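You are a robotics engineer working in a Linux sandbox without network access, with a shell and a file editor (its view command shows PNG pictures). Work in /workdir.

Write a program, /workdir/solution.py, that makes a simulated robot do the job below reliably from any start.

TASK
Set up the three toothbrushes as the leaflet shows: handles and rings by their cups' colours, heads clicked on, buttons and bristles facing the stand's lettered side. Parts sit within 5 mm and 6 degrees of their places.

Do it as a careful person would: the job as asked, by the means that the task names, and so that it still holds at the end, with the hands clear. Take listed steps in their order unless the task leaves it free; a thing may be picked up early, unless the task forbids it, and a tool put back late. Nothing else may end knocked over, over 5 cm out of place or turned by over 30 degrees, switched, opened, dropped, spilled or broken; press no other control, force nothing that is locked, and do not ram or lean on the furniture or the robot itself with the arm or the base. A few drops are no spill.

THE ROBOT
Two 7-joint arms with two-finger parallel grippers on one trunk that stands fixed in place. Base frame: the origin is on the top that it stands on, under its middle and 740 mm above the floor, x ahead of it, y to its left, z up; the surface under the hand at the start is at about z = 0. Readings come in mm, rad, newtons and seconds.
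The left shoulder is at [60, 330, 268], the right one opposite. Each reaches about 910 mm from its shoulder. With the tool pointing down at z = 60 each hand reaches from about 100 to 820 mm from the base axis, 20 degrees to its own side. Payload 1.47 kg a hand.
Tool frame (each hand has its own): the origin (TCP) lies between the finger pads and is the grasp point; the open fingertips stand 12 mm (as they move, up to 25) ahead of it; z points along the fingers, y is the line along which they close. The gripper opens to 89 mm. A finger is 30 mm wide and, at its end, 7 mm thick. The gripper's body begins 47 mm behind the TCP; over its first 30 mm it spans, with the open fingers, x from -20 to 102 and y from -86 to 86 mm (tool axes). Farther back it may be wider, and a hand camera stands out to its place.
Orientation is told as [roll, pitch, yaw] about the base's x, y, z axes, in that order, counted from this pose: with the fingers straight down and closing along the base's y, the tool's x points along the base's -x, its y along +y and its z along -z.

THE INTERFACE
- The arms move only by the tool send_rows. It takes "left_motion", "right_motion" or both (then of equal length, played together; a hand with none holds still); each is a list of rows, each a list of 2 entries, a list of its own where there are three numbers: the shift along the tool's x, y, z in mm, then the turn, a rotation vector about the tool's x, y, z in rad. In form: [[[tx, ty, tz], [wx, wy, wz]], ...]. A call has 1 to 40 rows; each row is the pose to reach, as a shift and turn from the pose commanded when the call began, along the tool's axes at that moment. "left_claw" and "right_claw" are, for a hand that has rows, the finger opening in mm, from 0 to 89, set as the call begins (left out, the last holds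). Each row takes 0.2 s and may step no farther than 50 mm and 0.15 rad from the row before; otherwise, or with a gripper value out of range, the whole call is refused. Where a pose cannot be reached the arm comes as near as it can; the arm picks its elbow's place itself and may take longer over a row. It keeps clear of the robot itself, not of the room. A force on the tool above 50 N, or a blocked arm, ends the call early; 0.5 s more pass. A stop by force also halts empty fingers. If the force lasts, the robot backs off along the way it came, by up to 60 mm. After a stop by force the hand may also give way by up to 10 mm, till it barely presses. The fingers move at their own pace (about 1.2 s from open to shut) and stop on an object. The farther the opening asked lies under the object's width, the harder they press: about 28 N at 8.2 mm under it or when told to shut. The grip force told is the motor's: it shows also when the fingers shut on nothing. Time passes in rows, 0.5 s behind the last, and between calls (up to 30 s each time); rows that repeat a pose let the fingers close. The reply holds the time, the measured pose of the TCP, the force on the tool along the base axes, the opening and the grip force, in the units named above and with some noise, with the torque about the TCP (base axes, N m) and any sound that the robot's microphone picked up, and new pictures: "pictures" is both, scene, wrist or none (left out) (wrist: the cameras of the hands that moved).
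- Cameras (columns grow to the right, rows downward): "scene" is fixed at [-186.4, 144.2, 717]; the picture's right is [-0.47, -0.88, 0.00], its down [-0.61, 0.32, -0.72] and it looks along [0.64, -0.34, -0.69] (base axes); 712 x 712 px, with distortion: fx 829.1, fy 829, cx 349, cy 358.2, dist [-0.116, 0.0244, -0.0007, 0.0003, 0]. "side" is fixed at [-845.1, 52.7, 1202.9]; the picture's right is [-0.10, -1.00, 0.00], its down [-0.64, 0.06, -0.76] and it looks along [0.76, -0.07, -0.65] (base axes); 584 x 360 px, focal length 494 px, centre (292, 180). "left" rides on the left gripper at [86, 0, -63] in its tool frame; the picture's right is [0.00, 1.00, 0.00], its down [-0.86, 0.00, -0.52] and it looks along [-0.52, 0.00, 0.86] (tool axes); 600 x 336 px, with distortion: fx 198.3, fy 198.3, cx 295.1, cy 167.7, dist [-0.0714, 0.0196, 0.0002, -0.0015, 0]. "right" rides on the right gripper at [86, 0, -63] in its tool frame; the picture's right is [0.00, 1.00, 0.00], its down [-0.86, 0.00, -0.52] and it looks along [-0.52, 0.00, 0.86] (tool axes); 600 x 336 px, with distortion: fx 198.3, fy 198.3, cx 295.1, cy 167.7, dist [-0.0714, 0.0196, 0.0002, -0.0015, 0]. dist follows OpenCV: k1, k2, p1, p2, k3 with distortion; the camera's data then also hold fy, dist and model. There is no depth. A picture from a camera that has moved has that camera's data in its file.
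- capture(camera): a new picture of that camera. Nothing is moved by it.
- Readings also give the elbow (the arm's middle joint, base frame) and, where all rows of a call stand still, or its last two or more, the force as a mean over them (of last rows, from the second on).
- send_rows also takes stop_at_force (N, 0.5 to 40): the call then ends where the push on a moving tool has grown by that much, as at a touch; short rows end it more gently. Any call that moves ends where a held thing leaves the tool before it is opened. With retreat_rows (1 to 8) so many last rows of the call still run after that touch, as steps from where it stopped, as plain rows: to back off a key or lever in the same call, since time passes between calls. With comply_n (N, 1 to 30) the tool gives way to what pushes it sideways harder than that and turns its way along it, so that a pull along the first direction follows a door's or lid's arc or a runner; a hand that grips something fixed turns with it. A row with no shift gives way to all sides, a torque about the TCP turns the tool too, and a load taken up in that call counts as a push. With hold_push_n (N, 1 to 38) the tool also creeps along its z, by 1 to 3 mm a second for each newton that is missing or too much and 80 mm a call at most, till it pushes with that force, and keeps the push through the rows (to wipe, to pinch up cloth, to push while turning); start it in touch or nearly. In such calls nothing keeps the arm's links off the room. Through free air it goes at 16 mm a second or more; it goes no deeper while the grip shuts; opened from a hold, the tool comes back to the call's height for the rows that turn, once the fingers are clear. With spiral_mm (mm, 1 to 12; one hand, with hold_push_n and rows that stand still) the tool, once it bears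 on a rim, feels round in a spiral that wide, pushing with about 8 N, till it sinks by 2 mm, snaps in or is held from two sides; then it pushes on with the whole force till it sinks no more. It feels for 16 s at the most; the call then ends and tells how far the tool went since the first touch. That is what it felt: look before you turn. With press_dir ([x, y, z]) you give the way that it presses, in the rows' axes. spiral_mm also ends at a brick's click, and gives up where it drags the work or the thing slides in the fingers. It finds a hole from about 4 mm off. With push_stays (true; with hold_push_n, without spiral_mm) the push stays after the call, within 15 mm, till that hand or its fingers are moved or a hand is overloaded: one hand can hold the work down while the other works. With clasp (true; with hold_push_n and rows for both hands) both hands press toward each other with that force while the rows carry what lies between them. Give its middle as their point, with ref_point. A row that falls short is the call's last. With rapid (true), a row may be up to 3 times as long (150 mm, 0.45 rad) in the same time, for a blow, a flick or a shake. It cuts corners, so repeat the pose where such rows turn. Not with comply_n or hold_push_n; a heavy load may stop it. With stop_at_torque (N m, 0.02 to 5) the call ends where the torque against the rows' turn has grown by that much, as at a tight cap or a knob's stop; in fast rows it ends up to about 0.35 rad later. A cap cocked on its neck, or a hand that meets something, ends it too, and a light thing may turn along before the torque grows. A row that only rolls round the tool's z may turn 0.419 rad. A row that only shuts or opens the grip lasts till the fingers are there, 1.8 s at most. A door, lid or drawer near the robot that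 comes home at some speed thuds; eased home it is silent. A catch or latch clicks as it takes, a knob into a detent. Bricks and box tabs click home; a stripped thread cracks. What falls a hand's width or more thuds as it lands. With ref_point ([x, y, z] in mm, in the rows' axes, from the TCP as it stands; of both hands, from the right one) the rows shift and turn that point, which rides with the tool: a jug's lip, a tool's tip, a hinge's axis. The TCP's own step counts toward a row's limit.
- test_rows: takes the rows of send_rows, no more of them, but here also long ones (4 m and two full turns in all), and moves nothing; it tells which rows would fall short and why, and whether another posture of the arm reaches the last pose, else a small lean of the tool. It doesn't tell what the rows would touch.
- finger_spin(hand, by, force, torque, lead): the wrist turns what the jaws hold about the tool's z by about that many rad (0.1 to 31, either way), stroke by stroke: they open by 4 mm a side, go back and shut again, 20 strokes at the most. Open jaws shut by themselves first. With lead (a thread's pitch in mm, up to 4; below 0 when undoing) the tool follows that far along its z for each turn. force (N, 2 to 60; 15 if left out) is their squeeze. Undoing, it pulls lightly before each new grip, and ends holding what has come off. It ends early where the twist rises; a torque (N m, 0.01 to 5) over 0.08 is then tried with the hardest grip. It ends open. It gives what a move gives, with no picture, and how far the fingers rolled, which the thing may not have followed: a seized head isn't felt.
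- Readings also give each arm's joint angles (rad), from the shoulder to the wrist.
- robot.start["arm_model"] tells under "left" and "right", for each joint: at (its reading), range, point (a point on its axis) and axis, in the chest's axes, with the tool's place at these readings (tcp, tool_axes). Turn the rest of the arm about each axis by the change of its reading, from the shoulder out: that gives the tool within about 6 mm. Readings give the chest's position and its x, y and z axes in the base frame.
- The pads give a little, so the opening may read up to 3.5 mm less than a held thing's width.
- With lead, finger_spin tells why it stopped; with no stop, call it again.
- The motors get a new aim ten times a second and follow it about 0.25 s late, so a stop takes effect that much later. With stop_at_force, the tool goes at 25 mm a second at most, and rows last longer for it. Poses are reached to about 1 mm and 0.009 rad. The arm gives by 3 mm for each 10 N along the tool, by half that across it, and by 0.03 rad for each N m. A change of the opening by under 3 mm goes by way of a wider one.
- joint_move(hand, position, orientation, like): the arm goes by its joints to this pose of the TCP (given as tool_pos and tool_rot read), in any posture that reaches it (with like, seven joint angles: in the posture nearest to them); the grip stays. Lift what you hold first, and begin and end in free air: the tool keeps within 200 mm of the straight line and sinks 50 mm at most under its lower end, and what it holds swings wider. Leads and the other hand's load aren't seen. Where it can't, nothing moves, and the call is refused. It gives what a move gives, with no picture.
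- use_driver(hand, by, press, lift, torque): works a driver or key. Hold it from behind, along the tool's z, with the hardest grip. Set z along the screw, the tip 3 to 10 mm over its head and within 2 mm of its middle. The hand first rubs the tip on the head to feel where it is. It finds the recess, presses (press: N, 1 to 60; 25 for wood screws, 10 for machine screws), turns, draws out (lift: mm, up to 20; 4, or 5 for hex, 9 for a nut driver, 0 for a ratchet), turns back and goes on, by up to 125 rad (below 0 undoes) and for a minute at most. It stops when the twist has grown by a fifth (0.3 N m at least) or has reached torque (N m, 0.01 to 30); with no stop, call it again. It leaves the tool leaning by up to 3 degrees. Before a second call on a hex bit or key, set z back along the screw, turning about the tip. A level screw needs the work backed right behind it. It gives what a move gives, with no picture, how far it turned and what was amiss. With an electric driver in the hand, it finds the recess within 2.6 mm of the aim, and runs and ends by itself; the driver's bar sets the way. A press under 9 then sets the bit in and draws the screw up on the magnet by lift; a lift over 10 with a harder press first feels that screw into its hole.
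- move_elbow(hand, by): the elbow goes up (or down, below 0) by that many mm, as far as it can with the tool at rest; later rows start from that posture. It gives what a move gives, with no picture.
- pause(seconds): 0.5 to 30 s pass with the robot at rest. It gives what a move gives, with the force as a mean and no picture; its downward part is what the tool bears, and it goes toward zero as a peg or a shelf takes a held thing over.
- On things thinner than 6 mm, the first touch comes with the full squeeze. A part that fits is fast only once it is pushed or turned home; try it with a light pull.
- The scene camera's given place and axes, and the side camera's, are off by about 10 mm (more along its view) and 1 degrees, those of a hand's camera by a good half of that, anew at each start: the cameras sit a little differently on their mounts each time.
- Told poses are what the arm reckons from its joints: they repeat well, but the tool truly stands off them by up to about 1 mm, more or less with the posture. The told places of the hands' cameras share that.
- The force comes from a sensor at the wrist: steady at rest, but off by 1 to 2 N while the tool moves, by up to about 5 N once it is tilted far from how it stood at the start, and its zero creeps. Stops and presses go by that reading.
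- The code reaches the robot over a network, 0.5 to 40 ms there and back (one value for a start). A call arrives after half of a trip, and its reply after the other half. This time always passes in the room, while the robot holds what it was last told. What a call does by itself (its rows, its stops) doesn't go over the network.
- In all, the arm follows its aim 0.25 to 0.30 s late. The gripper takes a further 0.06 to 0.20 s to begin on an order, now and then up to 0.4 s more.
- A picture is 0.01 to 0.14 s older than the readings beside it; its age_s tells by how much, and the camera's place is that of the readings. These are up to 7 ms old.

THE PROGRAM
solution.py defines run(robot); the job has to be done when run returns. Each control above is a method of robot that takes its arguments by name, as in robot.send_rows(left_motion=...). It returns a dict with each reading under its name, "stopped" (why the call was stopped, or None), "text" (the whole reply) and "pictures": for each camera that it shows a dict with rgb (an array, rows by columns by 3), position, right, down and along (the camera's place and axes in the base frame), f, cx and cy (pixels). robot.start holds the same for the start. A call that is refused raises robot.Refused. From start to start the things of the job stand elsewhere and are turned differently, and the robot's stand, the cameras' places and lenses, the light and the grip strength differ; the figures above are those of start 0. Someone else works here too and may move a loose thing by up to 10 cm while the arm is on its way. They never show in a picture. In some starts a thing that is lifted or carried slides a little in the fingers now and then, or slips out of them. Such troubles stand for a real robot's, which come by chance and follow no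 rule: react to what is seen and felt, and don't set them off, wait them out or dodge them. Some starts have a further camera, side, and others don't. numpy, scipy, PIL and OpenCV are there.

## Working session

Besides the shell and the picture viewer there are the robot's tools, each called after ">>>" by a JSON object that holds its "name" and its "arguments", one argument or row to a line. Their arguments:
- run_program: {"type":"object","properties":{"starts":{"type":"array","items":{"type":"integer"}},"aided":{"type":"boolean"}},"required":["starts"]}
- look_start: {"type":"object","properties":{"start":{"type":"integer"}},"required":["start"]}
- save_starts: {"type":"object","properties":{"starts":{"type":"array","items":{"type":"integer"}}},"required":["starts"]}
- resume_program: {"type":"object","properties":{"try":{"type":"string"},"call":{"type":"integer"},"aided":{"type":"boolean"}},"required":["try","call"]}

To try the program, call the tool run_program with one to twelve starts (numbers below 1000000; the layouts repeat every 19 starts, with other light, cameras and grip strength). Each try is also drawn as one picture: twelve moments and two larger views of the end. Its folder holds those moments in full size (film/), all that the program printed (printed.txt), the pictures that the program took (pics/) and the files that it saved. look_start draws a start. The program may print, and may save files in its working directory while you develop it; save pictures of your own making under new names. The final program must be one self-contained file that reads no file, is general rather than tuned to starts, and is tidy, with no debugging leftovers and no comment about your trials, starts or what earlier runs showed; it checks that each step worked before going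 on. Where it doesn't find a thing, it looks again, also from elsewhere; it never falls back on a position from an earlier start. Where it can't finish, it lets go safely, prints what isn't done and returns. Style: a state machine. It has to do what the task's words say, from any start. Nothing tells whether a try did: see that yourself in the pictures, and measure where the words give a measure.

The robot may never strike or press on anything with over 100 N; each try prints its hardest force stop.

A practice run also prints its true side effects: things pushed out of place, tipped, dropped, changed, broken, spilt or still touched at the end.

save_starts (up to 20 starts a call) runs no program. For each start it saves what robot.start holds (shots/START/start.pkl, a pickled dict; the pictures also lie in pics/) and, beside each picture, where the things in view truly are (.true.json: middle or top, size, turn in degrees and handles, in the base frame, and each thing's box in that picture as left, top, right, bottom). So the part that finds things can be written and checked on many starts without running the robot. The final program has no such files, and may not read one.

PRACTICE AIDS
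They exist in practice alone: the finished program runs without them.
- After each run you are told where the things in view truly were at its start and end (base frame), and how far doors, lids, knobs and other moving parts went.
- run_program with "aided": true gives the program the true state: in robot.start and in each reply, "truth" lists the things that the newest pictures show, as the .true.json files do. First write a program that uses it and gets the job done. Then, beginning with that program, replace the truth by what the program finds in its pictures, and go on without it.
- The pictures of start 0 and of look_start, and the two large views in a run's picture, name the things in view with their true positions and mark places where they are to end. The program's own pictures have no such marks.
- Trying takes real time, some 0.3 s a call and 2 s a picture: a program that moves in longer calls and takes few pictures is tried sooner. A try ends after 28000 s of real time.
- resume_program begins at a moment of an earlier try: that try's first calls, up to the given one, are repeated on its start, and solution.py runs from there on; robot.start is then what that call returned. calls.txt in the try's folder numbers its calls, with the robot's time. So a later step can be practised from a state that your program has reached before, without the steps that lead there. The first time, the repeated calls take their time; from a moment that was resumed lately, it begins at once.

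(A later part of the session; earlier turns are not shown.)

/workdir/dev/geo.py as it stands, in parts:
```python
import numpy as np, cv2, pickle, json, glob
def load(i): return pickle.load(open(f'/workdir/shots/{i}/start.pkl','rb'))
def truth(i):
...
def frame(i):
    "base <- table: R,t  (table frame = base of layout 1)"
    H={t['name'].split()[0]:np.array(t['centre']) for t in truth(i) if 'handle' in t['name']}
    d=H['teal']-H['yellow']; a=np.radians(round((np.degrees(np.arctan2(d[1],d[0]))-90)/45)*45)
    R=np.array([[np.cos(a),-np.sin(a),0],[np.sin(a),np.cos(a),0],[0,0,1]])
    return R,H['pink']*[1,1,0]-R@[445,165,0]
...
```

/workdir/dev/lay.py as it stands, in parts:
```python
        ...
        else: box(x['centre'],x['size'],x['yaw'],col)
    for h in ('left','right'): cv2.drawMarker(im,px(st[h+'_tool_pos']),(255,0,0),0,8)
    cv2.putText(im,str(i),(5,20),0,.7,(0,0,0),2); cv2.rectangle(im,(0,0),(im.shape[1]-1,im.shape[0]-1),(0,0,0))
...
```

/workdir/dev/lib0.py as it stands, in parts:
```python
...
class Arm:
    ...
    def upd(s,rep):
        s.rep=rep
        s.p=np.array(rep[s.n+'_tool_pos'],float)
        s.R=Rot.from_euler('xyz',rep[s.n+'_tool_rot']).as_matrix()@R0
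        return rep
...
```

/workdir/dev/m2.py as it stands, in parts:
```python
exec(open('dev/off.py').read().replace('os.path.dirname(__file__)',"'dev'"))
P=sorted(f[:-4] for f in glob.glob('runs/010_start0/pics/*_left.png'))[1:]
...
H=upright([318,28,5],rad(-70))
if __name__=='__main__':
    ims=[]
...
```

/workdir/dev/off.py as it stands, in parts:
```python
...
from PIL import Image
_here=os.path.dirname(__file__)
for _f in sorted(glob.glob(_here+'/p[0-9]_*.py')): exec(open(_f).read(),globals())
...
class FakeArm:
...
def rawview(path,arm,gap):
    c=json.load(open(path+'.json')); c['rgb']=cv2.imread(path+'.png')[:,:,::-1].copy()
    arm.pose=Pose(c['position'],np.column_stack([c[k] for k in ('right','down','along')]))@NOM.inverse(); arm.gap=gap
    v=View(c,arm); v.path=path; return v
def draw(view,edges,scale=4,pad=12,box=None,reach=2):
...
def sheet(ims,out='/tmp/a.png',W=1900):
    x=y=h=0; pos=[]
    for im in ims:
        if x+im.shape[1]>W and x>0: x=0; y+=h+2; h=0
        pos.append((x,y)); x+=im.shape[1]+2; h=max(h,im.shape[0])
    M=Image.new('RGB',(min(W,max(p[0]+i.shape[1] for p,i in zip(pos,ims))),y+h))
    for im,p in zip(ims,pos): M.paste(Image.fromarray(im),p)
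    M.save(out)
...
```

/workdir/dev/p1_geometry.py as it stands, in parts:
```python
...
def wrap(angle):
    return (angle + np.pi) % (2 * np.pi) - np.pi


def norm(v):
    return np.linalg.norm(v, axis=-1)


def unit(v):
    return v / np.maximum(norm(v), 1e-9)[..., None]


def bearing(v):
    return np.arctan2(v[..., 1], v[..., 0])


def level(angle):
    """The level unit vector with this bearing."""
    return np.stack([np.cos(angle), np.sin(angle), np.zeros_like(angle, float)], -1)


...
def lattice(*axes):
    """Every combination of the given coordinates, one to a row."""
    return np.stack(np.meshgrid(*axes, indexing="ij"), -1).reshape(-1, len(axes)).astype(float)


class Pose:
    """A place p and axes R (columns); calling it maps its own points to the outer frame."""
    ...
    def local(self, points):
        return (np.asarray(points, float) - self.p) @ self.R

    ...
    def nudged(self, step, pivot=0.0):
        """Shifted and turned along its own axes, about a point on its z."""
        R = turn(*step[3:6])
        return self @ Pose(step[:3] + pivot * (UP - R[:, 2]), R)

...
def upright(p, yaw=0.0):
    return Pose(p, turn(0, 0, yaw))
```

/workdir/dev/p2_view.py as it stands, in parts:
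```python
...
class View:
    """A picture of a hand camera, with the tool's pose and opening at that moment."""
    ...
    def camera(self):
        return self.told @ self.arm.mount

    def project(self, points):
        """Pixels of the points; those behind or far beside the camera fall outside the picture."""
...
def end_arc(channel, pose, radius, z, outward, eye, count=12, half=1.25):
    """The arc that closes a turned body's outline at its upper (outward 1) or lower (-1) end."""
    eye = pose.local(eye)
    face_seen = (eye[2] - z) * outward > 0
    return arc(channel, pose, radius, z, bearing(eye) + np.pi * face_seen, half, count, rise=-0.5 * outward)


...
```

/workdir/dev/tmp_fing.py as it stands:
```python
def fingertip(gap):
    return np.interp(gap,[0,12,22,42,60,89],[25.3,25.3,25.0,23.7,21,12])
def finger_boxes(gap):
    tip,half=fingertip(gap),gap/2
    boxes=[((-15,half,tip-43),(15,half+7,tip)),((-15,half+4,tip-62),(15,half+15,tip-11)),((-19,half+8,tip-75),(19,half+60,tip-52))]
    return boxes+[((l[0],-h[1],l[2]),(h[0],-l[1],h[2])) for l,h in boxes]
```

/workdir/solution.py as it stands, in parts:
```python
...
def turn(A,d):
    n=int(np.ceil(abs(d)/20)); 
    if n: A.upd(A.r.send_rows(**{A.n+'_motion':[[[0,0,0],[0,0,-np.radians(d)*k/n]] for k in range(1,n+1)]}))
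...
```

View /tmp/a.png

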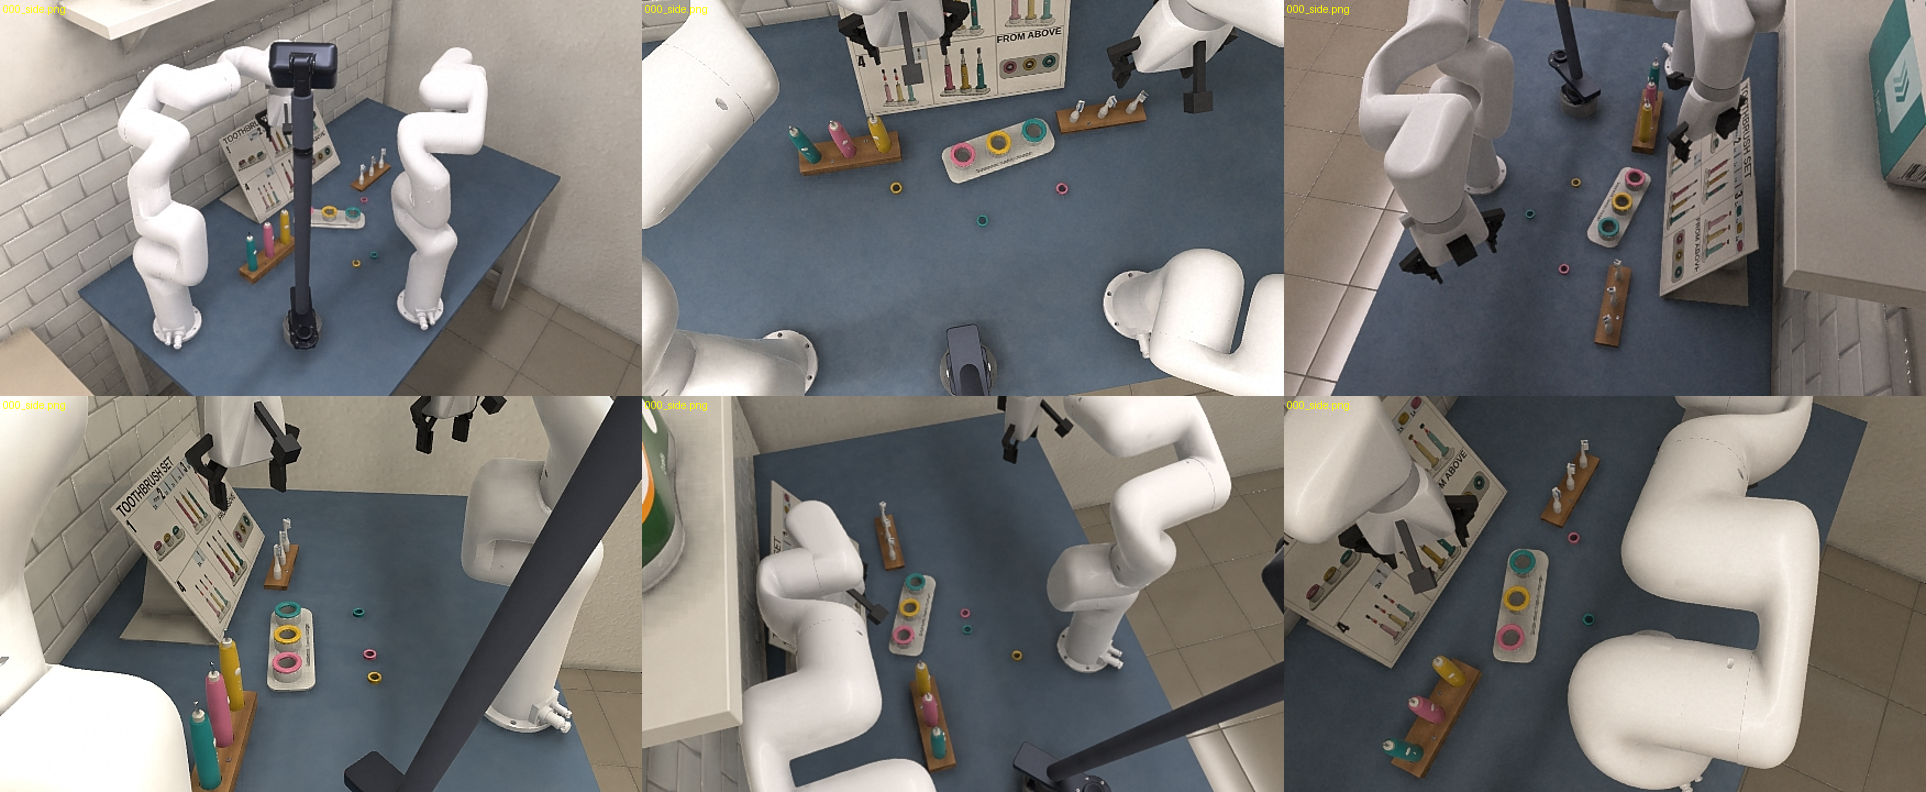

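```bash
cd /workdir; rm dev/tmp_fing.py; cat > dev/p3_body.py <<'EOF'


# ----------------------------------------------------------------------------
# The robot's own shape, and things to keep clear of
# ----------------------------------------------------------------------------

UPPER_ARM, FOREARM, FOREARM_BEND = 297.7, 351.2, rad(12.75)
WRIST_OFFSET, WRIST_TO_TCP, LINK_RADIUS = 76.0, 247.0, 55.0
# Gripper body, camera with its bracket, and wrist, as corners of boxes in the tool frame.
HAND_BOXES = [((-22, -50, -77), (22, 50, -47)), ((-40, -60, -150), (40, 60, -70)),
              ((40, -10, -135), (80, 10, -80)), ((70, -22, -100), (104, 22, -50)),
              ((-46, -46, -285), (46, 46, -150))]


def fingertip(gap):
    """How far the fingertips stand ahead of the TCP; they swing on links of 55 mm."""
    return np.sqrt(55 ** 2 - (gap / 2 - 9) ** 2) - 29.9


def finger_boxes(gap):
    """Pads, finger backs, knuckles and links of both fingers, in the tool frame."""
    tip, half = fingertip(gap), gap / 2
    boxes = [((-15, half, tip - 40), (15, half + 7, tip)),
             ((-15, half + 4, tip - 50), (15, half + 16, tip - 16)),
             ((-18, half + 4, tip - 66), (18, half + 32, tip - 44)),
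             ((-12, half + 4, -85), (12, half + 41, tip - 66))]
    return boxes + [((low[0], -high[1], low[2]), (high[0], -low[1], high[2])) for low, high in boxes]


def box_points(low, high, spacing):
    return lattice(*[np.linspace(a, b, int((b - a) / spacing) + 2) for a, b in zip(low, high)])


def hand_points(gap):
    return np.concatenate([box_points(*box, 16) for box in finger_boxes(gap)]
                          + [box_points(*box, 28) for box in HAND_BOXES])


def posture(shoulder, p, R):
    """Elbow, wrist, wrist bend and last joint's angle for tool poses, with the elbow straight up."""
    axis = R[..., 2]
    hub = p - WRIST_TO_TCP * axis
    side = outward = level(bearing(hub - shoulder))
    for _ in range(5):
        wrist = hub - WRIST_OFFSET * side
        span = norm(wrist - shoulder)[..., None]
        along = (wrist - shoulder) / span
        across = unit(np.cross(UP, along))
        run = (UPPER_ARM ** 2 - FOREARM ** 2 + span ** 2) / (2 * span)
        elbow = shoulder + run * along + np.sqrt(np.maximum(UPPER_ARM ** 2 - run ** 2, 0)) * np.cross(along, across)
        forearm = unit(wrist - elbow)
        forearm = forearm * np.cos(FOREARM_BEND) + np.cross(across, forearm) * np.sin(FOREARM_BEND)
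        side = forearm - axis * np.sum(forearm * axis, -1, keepdims=True)
        bend = norm(side) * np.sign(np.sum(side * outward, -1))
        side = unit(side) * np.sign(bend)[..., None]
    roll = np.arctan2(np.sum(side * R[..., 1], -1), np.sum(side * R[..., 0], -1))
    return elbow, wrist, bend, -roll


class Block:
    """A convex solid, given by the outward normals of its faces and their distances from the origin."""

    def __init__(self, normals, offsets):
        self.normals, self.offsets = np.array(normals, float), np.array(offsets, float)

    def distance(self, points):
        return np.max(points @ self.normals.T - self.offsets, -1)


def block(pose, low, high):
    normals = np.concatenate([pose.R.T, -pose.R.T])
    return Block(normals, np.concatenate([high, np.negative(low)]) + normals @ pose.p)


class Rod:
    def __init__(self, a, b, radius):
        self.a, self.along, self.radius = np.array(a, float), np.subtract(b, a), radius

    def distance(self, points):
        share = np.clip((points - self.a) @ self.along / (self.along @ self.along), 0, 1)
        return norm(points - self.a - share[..., None] * self.along) - self.radius
EOF
cat > /tmp/t.py <<'EOF'
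exec(open('dev/off.py').read().replace('os.path.dirname(__file__)',"'dev'"))
for i in range(19):
    s=pickle.load(open(f'shots/{i}/start.pkl','rb'))
    o=[]
    for h,sg in (('left',1),('right',-1)):
        p=np.array(s[h+'_tool_pos']); R=Rotation.from_euler('xyz',s[h+'_tool_rot']).as_matrix()@TOOL_DOWN
        e,w,b,r=posture(np.array([60,330*sg,268.]),p,R); q=s[h+'_joint angles']; m=s['arm_model'][h]
        sign=np.dot(m['axis'][6],np.array(m['tool_axes'])[2])
        o.append(f"{p.round()} hd{np.degrees(bearing(R[:,1]))-90:.0f} de {(np.array(s[h+'_elbow'])-e).round()} q6 {q[5]:.2f}/{np.arcsin(b):.2f} q7 {q[6]*sign:.2f}/{r:.2f}")
    print(i,*o,np.round(s['pictures']['scene']['position']))
EOF
python3 /tmp/t.py
```

```text
0 [463.   9. 316.] hd0 de [ 4.  5. -0.] q6 1.38/1.38 q7 2.45/2.47 [ 470. -465.  271.] hd0 de [17. 43. -4.] q6 1.23/1.21 q7 2.68/2.82 [-186.  144.  717.]
1 [463.  10. 327.] hd0 de [4. 5. 0.] q6 1.41/1.41 q7 2.45/2.47 [ 371. -328.  320.] hd-0 de [  47. -180.  -47.] q6 1.58/1.42 q7 -2.61/-3.13 [354. 867. 864.]
2 [463. -13. 255.] hd0 de [ 6.  8. -1.] q6 1.22/1.22 q7 2.40/2.43 [ 428. -466.  256.] hd0 de [ 34.  74. -10.] q6 1.21/1.17 q7 2.55/2.79 [ 857. -519.  756.]
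3 [390.  38. 297.] hd0 de [-4. -5. -0.] q6 1.29/1.29 q7 2.43/2.42 [ 433. -429.  266.] hd0 de [ 37.  96. -17.] q6 1.26/1.20 q7 2.58/2.88 [ 597. -561.  839.]
4 [356. 505. 354.] hd0 de [ 27. -40.  -4.] q6 1.49/1.48 q7 -2.47/-2.61 [385.  73. 336.] hd0 de [ 2. -1. -0.] q6 1.44/1.44 q7 -2.24/-2.25 [-265. -278.  684.]
5 [390. -33. 336.] hd-0 de [1. 0. 0.] q6 1.41/1.41 q7 2.31/2.31 [ 405. -496.  317.] hd0 de [30. 51. -5.] q6 1.37/1.35 q7 2.52/2.69 [-506.   46.  609.]
6 [384. -76. 307.] hd0 de [ 1.  1. -0.] q6 1.36/1.36 q7 2.24/2.24 [ 388. -437.  328.] hd0 de [ 39.  83. -11.] q6 1.45/1.41 q7 2.57/2.83 [-953.  227. 1185.]
7 [461. -35. 246.] hd0 de [ 7.  6. -0.] q6 1.21/1.21 q7 2.38/2.40 [ 447. -459.  267.] hd-0 de [26. 64. -8.] q6 1.23/1.20 q7 2.62/2.82 [-252.  128.  662.]
8 [384. 454. 348.] hd0 de [ 22. -47.  -3.] q6 1.47/1.46 q7 -2.63/-2.78 [463.   9. 346.] hd0 de [ 5. -6.  0.] q6 1.48/1.48 q7 -2.42/-2.44 [ 12. 750. 841.]
9 [388. -54. 328.] hd0 de [ 2.  1. -0.] q6 1.41/1.40 q7 2.27/2.28 [ 420. -453.  266.] hd0 de [ 39.  87. -14.] q6 1.26/1.21 q7 2.53/2.81 [ 408. -952.  659.]
10 [463. -13. 325.] hd0 de [ 7.  8. -0.] q6 1.42/1.42 q7 2.41/2.44 [ 427. -486.  323.] hd0 de [26. 51. -5.] q6 1.38/1.36 q7 2.57/2.74 [ 443. -860.  645.]
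11 [385. -70. 327.] hd0 de [2. 1. 0.] q6 1.41/1.41 q7 2.25/2.25 [ 377. -472.  318.] hd0 de [40. 68. -9.] q6 1.41/1.38 q7 2.49/2.72 [ 593. -935.  657.]
12 [462. -13. 262.] hd0 de [ 7.  7. -0.] q6 1.24/1.24 q7 2.40/2.44 [ 367. -544.  319.] hd0 de [20. 26. -2.] q6 1.37/1.36 q7 2.44/2.53 [ 551. -734.  846.]
13 [386. -63. 321.] hd0 de [ 1.  1. -0.] q6 1.39/1.39 q7 2.26/2.26 [ 408. -493.  275.] hd0 de [38. 67. -9.] q6 1.27/1.23 q7 2.47/2.70 [ 806. -426.  818.]
14 [435. 341. 289.] hd-0 de [  16. -105.  -17.] q6 1.34/1.28 q7 -2.80/-3.11 [385. -73. 300.] hd0 de [ 1. -2. -0.] q6 1.30/1.30 q7 -2.46/-2.47 [624. 955. 941.]
15 [438. 469. 331.] hd0 de [ 29. -62.  -8.] q6 1.41/1.39 q7 -2.59/-2.79 [390.  39. 296.] hd0 de [ 0. -1.  0.] q6 1.31/1.31 q7 -2.30/-2.30 [ -70. -113.  855.]
16 [416. 488. 254.] hd0 de [ 32. -62.  -8.] q6 1.20/1.17 q7 -2.52/-2.72 [388.  55. 301.] hd0 de [ 2. -1.  0.] q6 1.33/1.33 q7 -2.27/-2.28 [ 570. -483.  639.]
17 [463.  -8. 271.] hd0 de [ 7.  8. -0.] q6 1.26/1.26 q7 2.41/2.44 [ 415. -488.  291.] hd0 de [ 40.  73. -11.] q6 1.31/1.27 q7 2.48/2.72 [ 480. -944.  617.]
18 [463.  11. 326.] hd0 de [5. 6. 0.] q6 1.41/1.41 q7 2.45/2.47 [ 235. -690.  311.] hd0 de [30. 13. -2.] q6 1.34/1.33 q7 1.93/2.02 [ 280. -799.  932.]
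```

```bash
cd /workdir; python3 - <<'EOF'
s=open('dev/p3_body.py').read()
s=s.replace('''    """Elbow, wrist, wrist bend and last joint's angle for tool poses, with the elbow straight up."""''','''    """The elbow, wrist, wrist bend and last joint's angle that the arm takes for tool poses."""''')
s=s.replace('''    roll = np.arctan2(np.sum(side * R[..., 1], -1), np.sum(side * R[..., 0], -1))
    return elbow, wrist, bend, -roll
''','''    roll = -np.arctan2(np.sum(side * R[..., 1], -1), np.sum(side * R[..., 0], -1))
    # Near the last joint's stop the elbow swings out to spare it.
    swivel = np.sign(roll) * np.interp(np.abs(roll), (2.3, 2.8, np.pi), (0, 85, 190))
    return elbow + across * swivel[..., None], wrist, bend, roll
''')
open('dev/p3_body.py','w').write(s)
EOF
cat > dev/p4_arm.py <<'EOF'


# ----------------------------------------------------------------------------
# Moving an arm
# ----------------------------------------------------------------------------

CEILING = 345.0       # the TCP stays under this height
ROOM = 12.0           # clearance kept on the way
ROW_TURN, CALL_ROWS = 0.135, 20


class Trouble(Exception):
    """A step didn't go as planned."""


def heading_of(pose):
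    return bearing(pose.R[:, 1]) - np.pi / 2


def rotation_vector(R):
    return Rotation.from_matrix(R).as_rotvec()


def stretch(a, b, step, spin=None, bulge=0.0):
    """Poses from a (left out) to b, turning by spin about the vertical and bowed sideways by bulge."""
    headings = heading_of(a), heading_of(b)
    spin = wrap(headings[1] - headings[0]) if spin is None else spin
    leans = [rotation_vector(aim(h).T @ pose.R) for h, pose in zip(headings, (a, b))]
    side = bulge * unit(np.cross(UP, b.p - a.p))
    count = max(np.hypot(norm(b.p - a.p), np.pi * bulge) / step, (abs(spin) + norm(leans[1] - leans[0])) / ROW_TURN)
    return [Pose(a.p + s * (b.p - a.p) + np.sin(np.pi * s) * side,
                 aim(headings[0] + s * spin) @ turn(*leans[0] + s * (leans[1] - leans[0])))
            for s in np.linspace(0, 1, int(count) + 2)[1:]]


def stacked(poses):
    return np.array([pose.p for pose in poses]), np.array([pose.R for pose in poses])


class Arm:
    """One arm with its hand and hand camera."""

    def __init__(self, robot, name):
        self.robot, self.name = robot, name
        model = robot.start["arm_model"][name]
        self.shoulder = np.add(robot.start["chest position"], model["point"][0])
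        self.roll_sign = np.sign(np.dot(model["axis"][6], model["tool_axes"][2]))
        self.mount, self.calibrated = Pose(), False
        self.load = self.grip = None
        self.read(robot.start)
        self.command = self.pose

    def read(self, reply):
        def value(key):
            return np.array(reply[f"{self.name}_{key}"], float)

        self.pose = Pose(value("tool_pos"), Rotation.from_euler("xyz", value("tool_rot")).as_matrix() @ TOOL_DOWN)
        self.gap, self.force = float(value("finger_gap")), value("ft_force")
        self.roll = value("joint angles")[6] * self.roll_sign

    def rows(self, poses):
        return {f"{self.name}_motion": [[self.command.local(pose.p).tolist(),
                                         rotation_vector(self.command.R.T @ pose.R).tolist()] for pose in poses]}

    def send(self, poses, gap=None, pressing=False, **options):
        """One call; raises Trouble where it ends early, but for a touch that was asked for."""
        if gap is not None:
            options[f"{self.name}_claw"] = float(gap)
        try:
            reply = self.robot.send_rows(**self.rows(poses), **options)
        except self.robot.Refused as refusal:
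            raise Trouble(f"move refused: {refusal}") from refusal
        self.read(reply)
        stopped, goal = reply["stopped"], poses[-1]
        miss = np.concatenate([goal.local(self.pose.p), rotation_vector(goal.R.T @ self.pose.R)])
        short = not pressing and (norm(miss[:3]) > 6 or norm(miss[3:]) > 0.06)
        self.command = self.pose if stopped or short else goal.nudged(miss * (0.0 if pressing else 0.25))
        if stopped and "as was asked" not in stopped:
            raise Trouble(stopped)
        if short and not stopped:
            raise Trouble(f"the {self.name} hand fell short of its aim")
        return reply

    def follow(self, poses, gap=None):
        for first in range(0, len(poses), CALL_ROWS):
            self.send(poses[first:first + CALL_ROWS], gap)

    def glide(self, goal, step=25.0, gap=None):
        self.follow(stretch(self.command, goal, step) + [goal], gap)

    def touch(self, goal, force):
        """Goes slowly toward goal; true if the force grew by so much before it got there."""
        return bool(self.send(stretch(self.command, goal, 5.0), stop_at_force=force)["stopped"])

    def set_gap(self, gap):
        self.send([self.command] * (3 + int(abs(gap - self.gap) / 14)), gap, pressing=True)

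    def look(self):
        return View(self.send([self.command], pictures="wrist")["pictures"][self.name], self)

    def reaches(self, poses):
        """Whether the robot says that it can follow these poses."""
        every = max(3, -(-len(poses) // 40))
        return "every row is in reach" in self.robot.test_rows(**self.rows(poses[::-every][::-1]))["text"]

    def strain(self, poses):
        """For each pose: 0 where the arm is at ease, 1 or more where it hardly gets there."""
        _, wrist, bend, roll = posture(self.shoulder, *stacked(poses))
        span = wrist - self.shoulder
        return np.max([(250 - norm(span)) / 65, (norm(span) - 560) / 75, (170 - norm(span[:, :2])) / 70,
                       (0.4 - bend) / 0.4, (np.abs(roll) - 2.4) / 1.2, np.zeros_like(roll)], 0)

    def solids(self, pose):
        """The room that this arm takes up with its tool at pose."""
        elbow, wrist, _, _ = posture(self.shoulder, pose.p, pose.R)
        return [self.column(), Rod(self.shoulder, elbow, 75), Rod(elbow, wrist, 65),
                Rod(pose((0, 0, -250)), pose((0, 0, -50)), 75), Rod(pose((0, 0, -80)), pose((80, 0, -80)), 40)]

    def column(self):
        return Rod(self.shoulder * (1, 1, 0), self.shoulder, 65)

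    def clearance(self, poses, solids, gap, carried=None):
        """For each pose: how far the hand, the carried points and the links stay from the solids."""
        p, R = stacked(poses)
        own = hand_points(gap) if carried is None else np.concatenate([hand_points(gap), carried])
        points = own @ R.transpose(0, 2, 1) + p[:, None]
        elbow, wrist, _, _ = posture(self.shoulder, p, R)
        links = elbow[:, None] + np.linspace(0, 1, 6)[:, None] * (wrist - elbow)[:, None]
        return np.min([self.column().distance(points).min(1)]
                      + [np.minimum(solid.distance(points).min(1), solid.distance(links).min(1) - LINK_RADIUS)
                         for solid in solids], 0)

    def spins(self, goal):
        """The turns about the vertical that lead to goal without passing the last joint's stop."""
        short = wrap(heading_of(goal) - heading_of(self.command))
        rolls = posture(self.shoulder, *stacked([self.command] + stretch(self.command, goal, 60.0)))[3]
        end = self.roll + np.sum(wrap(np.diff(rolls))) + wrap(rolls[0] - self.roll)
        around_spin = short + 2 * np.pi * np.sign(end)
        return [short] if abs(end) < np.pi else [short, around_spin] if abs(end) < np.pi + 0.15 else [around_spin]

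    def route(self, goal, solids, gap, then=()):
        """The lowest clear way up, across and down to goal from which the poses in then can be reached too."""
        start = self.command
        carried = self.grip(self.load.hull()) if self.load else None
        gap = max(gap, self.gap)
        ends = self.clearance([start, goal], solids, gap, carried)
        strain = max(1.0, self.strain([start, goal]).max() + 0.05)
        lowest, step, tests = max(start.p[2], goal.p[2]), 30.0 if self.load else 45.0, 0
        heights = np.append(np.arange(lowest, CEILING - 15, 35), max(CEILING, lowest))
        bulges = (0, 70, -70, 150, -150) if norm((goal.p - start.p)[:2]) > 60 else (0,)
        ways = sorted(itertools.product(heights, bulges), key=lambda way: way[0] + 0.6 * abs(way[1]))
        for spin, (height, bulge) in itertools.product(self.spins(goal), ways):
            over = [Pose((*pose.p[:2], height), pose.R) for pose in (start, goal)]
            poses = stretch(*over, step, spin, bulge)
            if height > start.p[2] + 0.5:
                poses = stretch(start, over[0], step) + poses
            if height > goal.p[2] + 0.5:
                poses = poses + stretch(over[1], goal, step)
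            p = stacked(poses)[0]
            room = np.minimum(ROOM, np.minimum(ends[0] + norm(p - start.p) / 10, ends[1] + norm(p - goal.p) / 10) - 2)
            if self.strain(poses).max() > strain or np.any(self.clearance(poses, solids, gap, carried) < room):
                continue
            if self.reaches(poses + list(then)):
                return poses
            tests += 1
            if tests >= 5:
                break
        return None
EOF
cat > dev/build.py <<'EOF'
import glob,sys
parts=sorted(glob.glob('/workdir/dev/p[0-9]_*.py'))
if len(sys.argv)>2: parts=parts[:int(sys.argv[2])]
s=''.join(open(f).read() for f in parts)
if len(sys.argv)>1 and sys.argv[1]!='-': s+='\n\n'+open(sys.argv[1]).read()
open('/workdir/solution.py','w').write(s); print(len(s.split('\n')),'lines')
EOF
cat > dev/x1.py <<'EOF'
import time
def run(robot):
    L=Arm(robot,'left'); A=Arm(robot,'right')
    def go(a,p,hd,ln=0,gap=None,look=True,direct=False):
        g=Pose(p,aim(rad(hd),rad(ln))); t=time.time()
        if direct: a.glide(g,gap=gap)
        else:
            r=a.route(g,[],gap or a.gap)
            if r is None: print('no route',p,hd,ln); return
            a.follow(r,gap)
        if look: a.look()
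        e,_,_,ro=posture(a.shoulder,a.pose.p,a.pose.R)
        print(a.name[0],p,hd,ln,'err',(a.pose.p-g.p).round(1),np.degrees(rotation_vector(a.pose.R@g.R.T)).round(1),'roll',round(a.roll,2),round(float(ro),2),'gap',a.gap,'t',round(time.time()-t,1))
    def tr(n):
        for x in robot.capture(camera='scene')['truth']:
            if n in x['name']: print('   TRUE',x['name'],x['centre'],x['yaw'],x['tilt'],x['foot_top_z'])
    go(L,[260,313,330],60,look=False)
    go(A,[400,-170,300],90,look=False)
    for hd in (90,180,290): go(A,[400,-117,160],hd)
    go(A,[511,-245,150],290,0,42); go(A,[511,-245,80],290); go(A,[511,-245,45],290); go(A,[511,-245,150],290,look=False)
    h=[636,-291]
    go(A,h+[180],60,0,35); go(A,h+[130],60); go(A,h+[130],90); go(A,h+[130],30); go(A,h+[130],150);go(A,h+[130],240); go(A,h+[130],60,25); go(A,h+[90],60,25); go(A,h+[130],60,look=False); go(A,h+[100],60); go(A,h+[63],60)
    A.set_gap(0); A.look(); print(A.gap); tr('head')
    go(A,h+[120],60,direct=True); go(A,[450,-330,200],60); go(A,[420,-117,150],60); go(A,[470,-60,250],60);  go(A,h+[200],60,look=False)
    go(A,h+[90],60,direct=True); print(A.touch(Pose(h+[55],aim(rad(60))),4),A.pose.p); A.set_gap(35); tr('head'); go(A,h+[130],60,direct=True)
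    h=[592,-248]
    go(A,h+[130],25); go(A,h+[130],17); go(A,h+[130],9); go(A,h+[130],3); go(A,h+[130],-10)
EOF
python3 dev/build.py dev/x1.py 4
```

```text
555 lines
```

>>> {"name": "run_program", "arguments": {
  "starts": [0],
  "aided": true
}}

```text
start 0: the program crashed; ended at 43 s after 80 calls; force stops 0; side effects: none; picture: runs/011_start0/film.png
truly, at the start (base frame, mm): charging stand middle [430.0, -117.0, 17.0], turned -99.0 degrees; pink toothbrush handle middle [269.0, 78.0, 88.0], turned -15.0 degrees; pink ring middle [511.0, -245.0, 4.0], turned -56.0 degrees; yellow toothbrush handle middle [318.0, 28.0, 88.0], turned -70.0 degrees; yellow ring middle [228.0, -176.0, 4.0], turned -40.0 degrees; teal toothbrush handle middle [219.0, 127.0, 88.0], turned -35.0 degrees; teal ring middle [257.0, -235.0, 4.0], turned -79.0 degrees; brush head middle [592.0, -248.0, 52.0], turned -65.0 degrees; brush head middle [636.0, -291.0, 52.0], turned -30.0 degrees; brush head middle [678.0, -334.0, 52.0], turned -10.0 degrees; leaflet middle [642.0, 26.0, 133.0], turned -45.0 degrees
truly, at the end (base frame, mm): charging stand middle [430.0, -117.0, 17.0], turned -99.0 degrees; pink toothbrush handle middle [269.0, 78.0, 88.0], turned -15.0 degrees; pink ring middle [511.0, -245.0, 4.0], turned -56.0 degrees; yellow toothbrush handle middle [318.0, 28.0, 88.0], turned -70.0 degrees; yellow ring middle [228.0, -176.0, 4.0], turned -40.0 degrees; teal toothbrush handle middle [219.0, 127.0, 88.0], turned -35.0 degrees; teal ring middle [257.0, -235.0, 4.0], turned -79.0 degrees; brush head middle [592.0, -248.0, 52.0], turned -65.0 degrees; brush head middle [636.0, -291.0, 52.0], turned -30.0 degrees; brush head middle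 [678.0, -334.0, 52.0], turned -10.0 degrees; leaflet middle [642.0, 26.0, 133.0], turned -45.0 degrees
.   0.6 -0.5] [ 0.1 -0.2  0.1] roll 1.96 2.01 gap 88.8 t 2.4
r [400, -170, 300] 90 0 err [ 0.2  0.9 -0.4] [-0.3  0.  -0.3] roll 1.68 2.02 gap 88.8 t 2.7
r [400, -117, 160] 90 0 err [-0.2  0.3  0.4] [-0.   0.1  0.1] roll 1.83 2.13 gap 88.8 t 4.2
r [400, -117, 160] 180 0 err [ 0.9 -0.2  0.4] [0.  0.  0.1] roll 0.39 0.56 gap 88.8 t 5.1
r [400, -117, 160] 290 0 err [ 0.1 -0.3  0.1] [ 0.3 -0.1 -0.1] roll -1.46 -1.36 gap 88.8 t 4.6
r [511, -245, 150] 290 0 err [ 0.2 -0.3  0.8] [ 0.2 -0.1 -0.1] roll -1.71 -1.74 gap 41.7 t 4.0
r [511, -245, 80] 290 0 err [-0.4  0.  -0.6] [-0.3  0.  -0.2] roll -1.61 -1.72 gap 41.7 t 2.7
r [511, -245, 45] 290 0 err [-0.1  0.5  0.1] [-0.2  0.  -0.2] roll -1.56 -1.72 gap 41.7 t 3.2
r [511, -245, 150] 290 0 err [ 0.4 -0.7  0.4] [-0.   0.1  0.3] roll -1.71 -1.74 gap 41.7 t 1.2
no route [636, -291, 180] 60 0
no route [636, -291, 130] 60 0
no route [636, -291, 130] 90 0
no route [636, -291, 130] 30 0
r [636, -291, 130] 150 0 err [0.3 0.3 0.1] [0.2 0.1 0.1] roll 0.64 0.59 gap 41.7 t 6.1
r [636, -291, 130] 240 0 err [0.4 0.2 0.5] [-0.1 -0.2  0. ] roll -0.82 -0.98 gap 41.7 t 3.9
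no route [636, -291, 130] 60 25
no route [636, -291, 90] 60 25
no route [636, -291, 130] 60 0
no route [636, -291, 100] 60 0
no route [636, -291, 63] 60 0
0.0
   TRUE brush head [592.0, -248.0, 52.0] -65.0 0 [12.0, 91.0]
   TRUE brush head [636.0, -291.0, 52.0] -30.0 0 [12.0, 91.0]
   TRUE brush head [678.0, -334.0, 52.0] -10.0 0 [12.0, 91.0]
Traceback (most recent call last):
  File "solution.py", line 551, in run
    go(A,h+[120],60,direct=True); go(A,[450,-330,200],60); go(A,[420,-117,150],60); go(A,[470,-60,250],60);  go(A,h+[200],60,look=False)
    ~~^^^^^^^^^^^^^^^^^^^^^^^^^^
  File "solution.py", line 533, in go
    if direct: a.glide(g,gap=gap)
               ~~~~~~~^^^^^^^^^^^
  File "solution.py", line 446, in glide
    self.follow(stretch(self.command, goal, step) + [goal], gap)
    ~~~~~~~~~~~^^^^^^^^^^^^^^^^^^^^^^^^^^^^^^^^^^^^^^^^^^^^^^^^^
  File "solution.py", line 443, in follow
    self.send(poses[first:first + CALL_ROWS], gap)
    ~~~~~~~~~^^^^^^^^^^^^^^^^^^^^^^^^^^^^^^^^^^^^^
  File "solution.py", line 438, in send
    raise Trouble(f"the {self.name} hand fell short of its aim")
<run_path>.Trouble: the right hand fell short of its aim
```

```bash
cd /workdir; cat > dev/x2.py <<'EOF'
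import time
def run(robot):
    L=Arm(robot,'left'); A=Arm(robot,'right')
    def el(rep):
        e,_,_,ro=posture(A.shoulder,A.pose.p,A.pose.R); print('elbow off',(np.array(rep['right_elbow'])-e).round(),round(A.roll,2),round(float(ro),2),(A.pose.p-A.command.p).round(1))
    g=Pose([500,-380,280],aim(rad(290)))
    print(A.spins(g))
    P=stretch(A.command,g,45,A.spins(g)[0])
    t=time.time(); print('wrapped',robot.test_rows(**A.rows(P[::-3][::-1]))['text'][:500],time.time()-t)
    t=time.time(); print('wrapped all',len(P),robot.test_rows(**A.rows(P[:40]))['text'][:500],time.time()-t)
    r=A.rows(P[::-3][::-1]); rows=r['right_motion']; prev=np.zeros(3)
    for row in rows:
        v=np.array(row[1]); alt=v-2*np.pi*unit(v)
        prev=v if norm(v-prev)<norm(alt-prev) else alt; row[1]=prev.tolist()
    t=time.time(); print('unwrapped',robot.test_rows(**r)['text'][:500],time.time()-t)
    g=Pose([500,-380,280],aim(rad(150))); A.follow(A.route(g,[],89)); el(A.send([g]))
    t=time.time(); rep=robot.move_elbow(hand='right',by=100); A.read(rep); el(rep); print([l for l in rep['text'].split('\n') if not l.startswith(('left_','right_','chest'))],time.time()-t)
    for hd in (60,20,5,-2,-8,-14,-20,20,60,150):
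        g=Pose([500,-380,280],aim(rad(hd))); s=A.spins(g); P=stretch(A.command,g,45,s[0]); print(hd,np.degrees(s).round(),robot.test_rows(**A.rows(P[::-3][::-1]))['text'][:200])
        try: A.follow(P)
        except Trouble as e: print(e)
        el(A.send([A.command]))
    t=time.time(); rep=robot.move_elbow(hand='right',by=100); A.read(rep); el(rep); print([l for l in rep['text'].split('\n') if not l.startswith(('left_','right_','chest'))],time.time()-t)
EOF
python3 dev/build.py dev/x2.py 4
```

```text
551 lines
```

>>> {"name": "run_program", "arguments": {
  "starts": [0],
  "aided": true
}}

```text
start 0: the program ran to its end; ended at 49 s after 43 calls; force stops 0; side effects: none; picture: runs/012_start0/film.png
truly, at the start (base frame, mm): charging stand middle [430.0, -117.0, 17.0], turned -99.0 degrees; pink toothbrush handle middle [269.0, 78.0, 88.0], turned -15.0 degrees; pink ring middle [511.0, -245.0, 4.0], turned -56.0 degrees; yellow toothbrush handle middle [318.0, 28.0, 88.0], turned -70.0 degrees; yellow ring middle [228.0, -176.0, 4.0], turned -40.0 degrees; teal toothbrush handle middle [219.0, 127.0, 88.0], turned -35.0 degrees; teal ring middle [257.0, -235.0, 4.0], turned -79.0 degrees; brush head middle [592.0, -248.0, 52.0], turned -65.0 degrees; brush head middle [636.0, -291.0, 52.0], turned -30.0 degrees; brush head middle [678.0, -334.0, 52.0], turned -10.0 degrees; leaflet middle [642.0, 26.0, 133.0], turned -45.0 degrees
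truly, at the end (base frame, mm): charging stand middle [430.0, -117.0, 17.0], turned -99.0 degrees; pink toothbrush handle middle [269.0, 78.0, 88.0], turned -15.0 degrees; pink ring middle [511.0, -245.0, 4.0], turned -56.0 degrees; yellow toothbrush handle middle [318.0, 28.0, 88.0], turned -70.0 degrees; yellow ring middle [228.0, -176.0, 4.0], turned -40.0 degrees; teal toothbrush handle middle [219.0, 127.0, 88.0], turned -35.0 degrees; teal ring middle [257.0, -235.0, 4.0], turned -79.0 degrees; brush head middle [592.0, -248.0, 52.0], turned -65.0 degrees; brush head middle [636.0, -291.0, 52.0], turned -30.0 degrees; brush head middle [678.0, -334.0, 52.0], turned -10.0 degrees; leaflet middle [642.0, 26.0, 133.0], turned -45.0 degrees
[np.float64(5.061454830783556)]
wrapped right hand would fall short: row 9, 10, 11, 12, 13 (row 9: joint 7 at its end (1 is at the shoulder); short by 2.0 mm and 1.71 rad; another posture of the arm reaches the last pose) 1.8149456977844238
wrapped all 38 right hand would fall short: row 24, 25, 26, 27, 28, 29, 30, 31, 32, 33, 34, 35, 36, 37, 38 (row 24: joint 7 at its end (1 is at the shoulder); short by 2.0 mm and 1.955 rad; another posture of the arm reaches the last pose) 1.8840343952178955
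unwrapped every row is in reach 0.2196643352508545
elbow off [ 4. 24. -1.] 0.34 0.41 [0.  0.2 0. ]
elbow off [ 4. 24. -1.] 0.34 0.41 [0.  0.2 0. ]
['time: 7.0', 'right hand out of reach, approached as far as the arm can: row 1'] 0.6353871822357178
60 [-90.] every row is in reach
elbow off [ 5. 32. -2.] 1.88 1.98 [-0.1 -0.1 -0.1]
20 [-40.] every row is in reach
elbow off [ -1. -24.  -3.] 2.56 2.68 [-0.2 -0.2 -0.4]
5 [-15.] every row is in reach
elbow off [ -8. -86.  -3.] 2.81 2.94 [-0.  -0.2  0.4]
-2 [-7.] every row is in reach
elbow off [ -13. -123.   -3.] 2.93 3.06 [-0.1 -0.2  0.2]
-8 [ -6. 354.] every row is in reach
elbow off [ 27. 223.  -3.] 3.04 -3.12 [ 0.3  0.3 -0. ]
-14 [ -6. 354.] every row is in reach
elbow off [ 31. 222. -10.] 3.05 -3.0 [-0.1  0.1 -0.1]
-20 [354.] right hand would fall short: row 9, 10, 11, 12, 13, 14 (row 9: joint 7 at its end (1 is at the shoulder); short by 0.0 mm and 2.147 rad; another posture of the arm reaches the last pose)
elbow off [ 15. 133.  -0.] -2.96 -2.9 [-0.1  0.  -0.2]
20 [-320.] right hand would fall short: row 8, 9, 10, 11, 12, 13 (row 8: joint 7 at its end (1 is at the shoulder); short by 0.0 mm and 1.937 rad; another posture of the arm reaches the last pose)
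elbow off [ 3. -7. -5.] 2.5 2.67 [ 0.2 -0.1  0.2]
60 [40.] every row is in reach
elbow off [ 6. 42. -3.] 1.85 1.98 [ 0.2  0.3 -0. ]
150 [90.] every row is in reach
elbow off [ 4. 28. -1.] 0.32 0.41 [-0.3 -0.  -0.1]
elbow off [ 4. 28. -1.] 0.32 0.41 [-0.3 -0.  -0.1]
['time: 49.3', 'right hand out of reach, approached as far as the arm can: row 1'] 0.6195144653320312
```

```bash
cd /workdir; head -20 runs/012_start0/printed.txt
```

```text
[np.float64(5.061454830783556)]
wrapped right hand would fall short: row 9, 10, 11, 12, 13 (row 9: joint 7 at its end (1 is at the shoulder); short by 2.0 mm and 1.71 rad; another posture of the arm reaches the last pose) 1.8149456977844238
wrapped all 38 right hand would fall short: row 24, 25, 26, 27, 28, 29, 30, 31, 32, 33, 34, 35, 36, 37, 38 (row 24: joint 7 at its end (1 is at the shoulder); short by 2.0 mm and 1.955 rad; another posture of the arm reaches the last pose) 1.8840343952178955
unwrapped every row is in reach 0.2196643352508545
elbow off [ 4. 24. -1.] 0.34 0.41 [0.  0.2 0. ]
elbow off [ 4. 24. -1.] 0.34 0.41 [0.  0.2 0. ]
['time: 7.0', 'right hand out of reach, approached as far as the arm can: row 1'] 0.6353871822357178
60 [-90.] every row is in reach
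elbow off [ 5. 32. -2.] 1.88 1.98 [-0.1 -0.1 -0.1]
20 [-40.] every row is in reach
elbow off [ -1. -24.  -3.] 2.56 2.68 [-0.2 -0.2 -0.4]
5 [-15.] every row is in reach
elbow off [ -8. -86.  -3.] 2.81 2.94 [-0.  -0.2  0.4]
-2 [-7.] every row is in reach
elbow off [ -13. -123.   -3.] 2.93 3.06 [-0.1 -0.2  0.2]
-8 [ -6. 354.] every row is in reach
elbow off [ 27. 223.  -3.] 3.04 -3.12 [ 0.3  0.3 -0. ]
-14 [ -6. 354.] every row is in reach
elbow off [ 31. 222. -10.] 3.05 -3.0 [-0.1  0.1 -0.1]
-20 [354.] right hand would fall short: row 9, 10, 11, 12, 13, 14 (row 9: joint 7 at its end (1 is at the shoulder); short by 0.0 mm and 2.147 rad; another posture of the arm reaches the last pose)
```

```bash
cd /workdir; python3 - <<'EOF'
s=open('dev/p4_arm.py').read()
old=s[s.index('    def rows(self, poses):'):s.index('    def send(self')]
new='''    def rows(self, poses):
        rows, last = [], np.zeros(3)
        for pose in poses:
            short = rotation_vector(self.command.R.T @ pose.R)
            last = min((short, short - 2 * np.pi * unit(short)), key=lambda vector: norm(vector - last))
            rows.append([self.command.local(pose.p).tolist(), last.tolist()])
        return {f"{self.name}_motion": rows}

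'''
s=s.replace(old,new).replace('np.pi + 0.15','np.pi + 0.06').replace('CALL_ROWS = 0.135, 20','CALL_ROWS = 0.135, 32')
open('dev/p4_arm.py','w').write(s)
EOF
python3 dev/build.py dev/x1.py 4
```

```text
559 lines
```

>>> {"name": "run_program", "arguments": {
  "starts": [0],
  "aided": true
}}

```text
start 0: the program ran to its end; ended at 106 s after 95 calls; force stops 0; side effects: none; picture: runs/013_start0/film.png
truly, at the start (base frame, mm): charging stand middle [430.0, -117.0, 17.0], turned -99.0 degrees; pink toothbrush handle middle [269.0, 78.0, 88.0], turned -15.0 degrees; pink ring middle [511.0, -245.0, 4.0], turned -56.0 degrees; yellow toothbrush handle middle [318.0, 28.0, 88.0], turned -70.0 degrees; yellow ring middle [228.0, -176.0, 4.0], turned -40.0 degrees; teal toothbrush handle middle [219.0, 127.0, 88.0], turned -35.0 degrees; teal ring middle [257.0, -235.0, 4.0], turned -79.0 degrees; brush head middle [592.0, -248.0, 52.0], turned -65.0 degrees; brush head middle [636.0, -291.0, 52.0], turned -30.0 degrees; brush head middle [678.0, -334.0, 52.0], turned -10.0 degrees; leaflet middle [642.0, 26.0, 133.0], turned -45.0 degrees
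truly, at the end (base frame, mm): charging stand middle [430.0, -117.0, 17.0], turned -99.0 degrees; pink toothbrush handle middle [269.0, 78.0, 88.0], turned -15.0 degrees; pink ring middle [511.0, -245.0, 4.0], turned -56.0 degrees; yellow toothbrush handle middle [318.0, 28.0, 88.0], turned -70.0 degrees; yellow ring middle [228.0, -176.0, 4.0], turned -40.0 degrees; teal toothbrush handle middle [219.0, 127.0, 88.0], turned -35.0 degrees; teal ring middle [257.0, -235.0, 4.0], turned -79.0 degrees; brush head middle [592.0, -248.0, 52.0], turned -65.0 degrees; brush head middle [636.0, -291.0, 52.0], turned -30.0 degrees; brush head middle [678.0, -334.0, 52.0], turned -10.0 degrees; leaflet middle [642.0, 26.0, 133.0], turned -45.0 degrees
291, 180] 60 0 err [ 0.2 -0.3  0.3] [ 0.1  0.1 -0.2] roll 2.19 2.16 gap 34.4 t 7.4
r [636, -291, 130] 60 0 err [-0.3 -0.7 -0.2] [ 0.1  0.1 -0.2] roll 2.19 2.16 gap 34.4 t 2.7
r [636, -291, 130] 90 0 err [ 0.   0.5 -0.4] [0.  0.  0.1] roll 1.69 1.64 gap 34.4 t 3.0
r [636, -291, 130] 30 0 err [-0.1 -0.1  0. ] [0.  0.  0.3] roll 2.68 2.68 gap 34.4 t 4.2
r [636, -291, 130] 150 0 err [-0.1 -0.2  0.1] [-0.  -0.3 -0.2] roll 0.72 0.59 gap 34.4 t 4.4
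r [636, -291, 130] 240 0 err [ 0.3 -0.3  0.3] [-0.  -0.3  0. ] roll -0.75 -0.98 gap 34.4 t 4.4
r [636, -291, 130] 60 25 err [-0.3 -0.7  0.3] [0.1 0.  0. ] roll 1.68 1.62 gap 34.4 t 7.0
r [636, -291, 90] 60 25 err [-0.1 -0.2 -0.3] [ 0.1 -0.   0. ] roll 1.63 1.54 gap 34.4 t 2.7
r [636, -291, 130] 60 0 err [-0.2  1.2 -0.1] [-0.2 -0.  -0.1] roll 2.19 2.17 gap 34.4 t 1.5
r [636, -291, 100] 60 0 err [-0.6  0.1 -0.3] [-0.1 -0.1 -0.1] roll 2.19 2.17 gap 34.4 t 3.3
r [636, -291, 63] 60 0 err [ 0.  -0.2  0.5] [-0.1 -0.1 -0.1] roll 2.19 2.17 gap 34.4 t 2.5
11.2
   TRUE brush head [592.0, -248.0, 52.0] -65.0 0 [12.0, 91.0]
   TRUE brush head [636.0, -292.0, 52.0] -30.0 0 [12.0, 91.0]
   TRUE brush head [678.0, -334.0, 52.0] -10.0 0 [12.0, 91.0]
r [636, -291, 120] 60 0 err [ 0.1  0.1 -0.2] [-0.1 -0.1 -0.1] roll 2.18 2.17 gap 11.2 t 3.5
r [450, -330, 200] 60 0 err [ 0.2 -0.6  0.7] [ 0.2  0.1 -0.1] roll 2.09 2.09 gap 11.2 t 6.0
r [420, -117, 150] 60 0 err [-0.6 -0.4  0.2] [-0.   0.2  0.3] roll 2.6 2.62 gap 11.2 t 5.0
r [470, -60, 250] 60 0 err [ 0.  -0.2  0. ] [-0.   0.2  0.3] roll 2.69 2.67 gap 11.2 t 4.1
r [636, -291, 200] 60 0 err [-0.7 -0.9  0.4] [-0.2 -0.  -0. ] roll 2.2 2.16 gap 11.2 t 3.7
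r [636, -291, 90] 60 0 err [-0.6  0.   0.2] [-0.1  0.1 -0. ] roll 2.23 2.16 gap 11.2 t 4.0
True [ 635.6 -290.7   63.4]
   TRUE brush head [592.0, -248.0, 52.0] -65.0 0 [12.0, 91.0]
   TRUE brush head [636.0, -291.0, 52.0] -30.0 0 [12.0, 91.0]
   TRUE brush head [678.0, -334.0, 52.0] -10.0 0 [12.0, 91.0]
r [636, -291, 130] 60 0 err [0.3 0.  0.1] [-0.1  0.1 -0. ] roll 2.22 2.16 gap 35.3 t 2.5
r [592, -248, 130] 25 0 err [ 0.  -0.4  0.1] [ 0.1 -0.3  0.2] roll 2.87 2.85 gap 35.3 t 2.9
r [592, -248, 130] 17 0 err [ 0.  -0.1  0.2] [ 0.1 -0.2  0.2] roll 3.01 2.99 gap 35.3 t 3.0
r [592, -248, 130] 9 0 err [-0.1 -0.6 -0.2] [ 0.3  0.2 -0.1] roll 3.05 3.13 gap 35.3 t 2.4
r [592, -248, 130] 3 0 err [-0.1  0.3  0.2] [ 0.  0. -0.] roll -2.86 -3.04 gap 35.3 t 9.6
r [592, -248, 130] -10 0 err [-0.1  0.2 -0.1] [ 0.   0.1 -0.3] roll -2.64 -2.81 gap 35.3 t 2.4
```

```bash
cd /workdir; cat > dev/m5.py <<'EOF'
exec(open('dev/off.py').read().replace('os.path.dirname(__file__)',"'dev'"))
P=sorted(f[:-4] for f in glob.glob('runs/013_start0/pics/*_right.png'))[1:]
gaps=[89]*3+[42]*3+[34.4]*10+[11.2]*7+[35]*6
arm=FakeArm(); V=[rawview(p,arm,g) for p,g in zip(P,gaps)]
S0=upright([430,-117,0],rad(-99))@Pose([0,6,0])
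def rims(st,view):
    eye=view.camera.p; E=[]
    for k,c in ((-1,'pink'),(0,'yellow'),(1,'teal')):
        cup=st@Pose([k*76,0,0]); e=cup.local(eye); b=bearing(e)
        E+=[end_arc(c,cup,24.4,33,1,eye),end_arc(c,cup,24.7,30.1,-1,eye)]
        a=arc(c,cup,14.7,29.8,b,1.25,10,hole=True); a.valid=np.full(10,norm(e[:2])<0.8*(e[2]-34))
        E+=[a,arc(c,cup,14.7,29.8,b+np.pi,1.25,10,hole=True)]
    return E
def out(x,v):
    arm.mount=Pose().nudged(x[:6]); return rims(S0.nudged([x[6],x[7],0,0,0,x[8]]),v)
x,q=fit(out,V[:3],[5,5,5,.01,.01,.01,10,10,.05],reaches=(8,6,4,3,2)); out(x,V[0]); arm.calibrated=True
HD=upright([636,-291,12],rad(-30))
if __name__=='__main__':
    print(len(P),len(gaps),x,q)
    ims=[]
    for k,v in enumerate(V[6:23]):
        pose=HD if k<11 or k==16 else v.tool@Pose([0,0,51],TOOL_DOWN)
        c=v.project(pose(np.array([[0,0,0],[0,0,79.]]))); m=c.mean(0)
        lo=np.clip(m-[35,65],0,[530,206]).astype(int)
        ims.append(draw(v,[],3,box=(lo[0],lo[1],lo[0]+70,lo[1]+130)))
    sheet(ims,W=1950)
EOF
python3 dev/m5.py
```

```text
28 29 [ 7.96 -1.07  1.7  -0.   -0.   -0.   -0.41 -0.39  0.01] [1.   0.99 1.  ]
```

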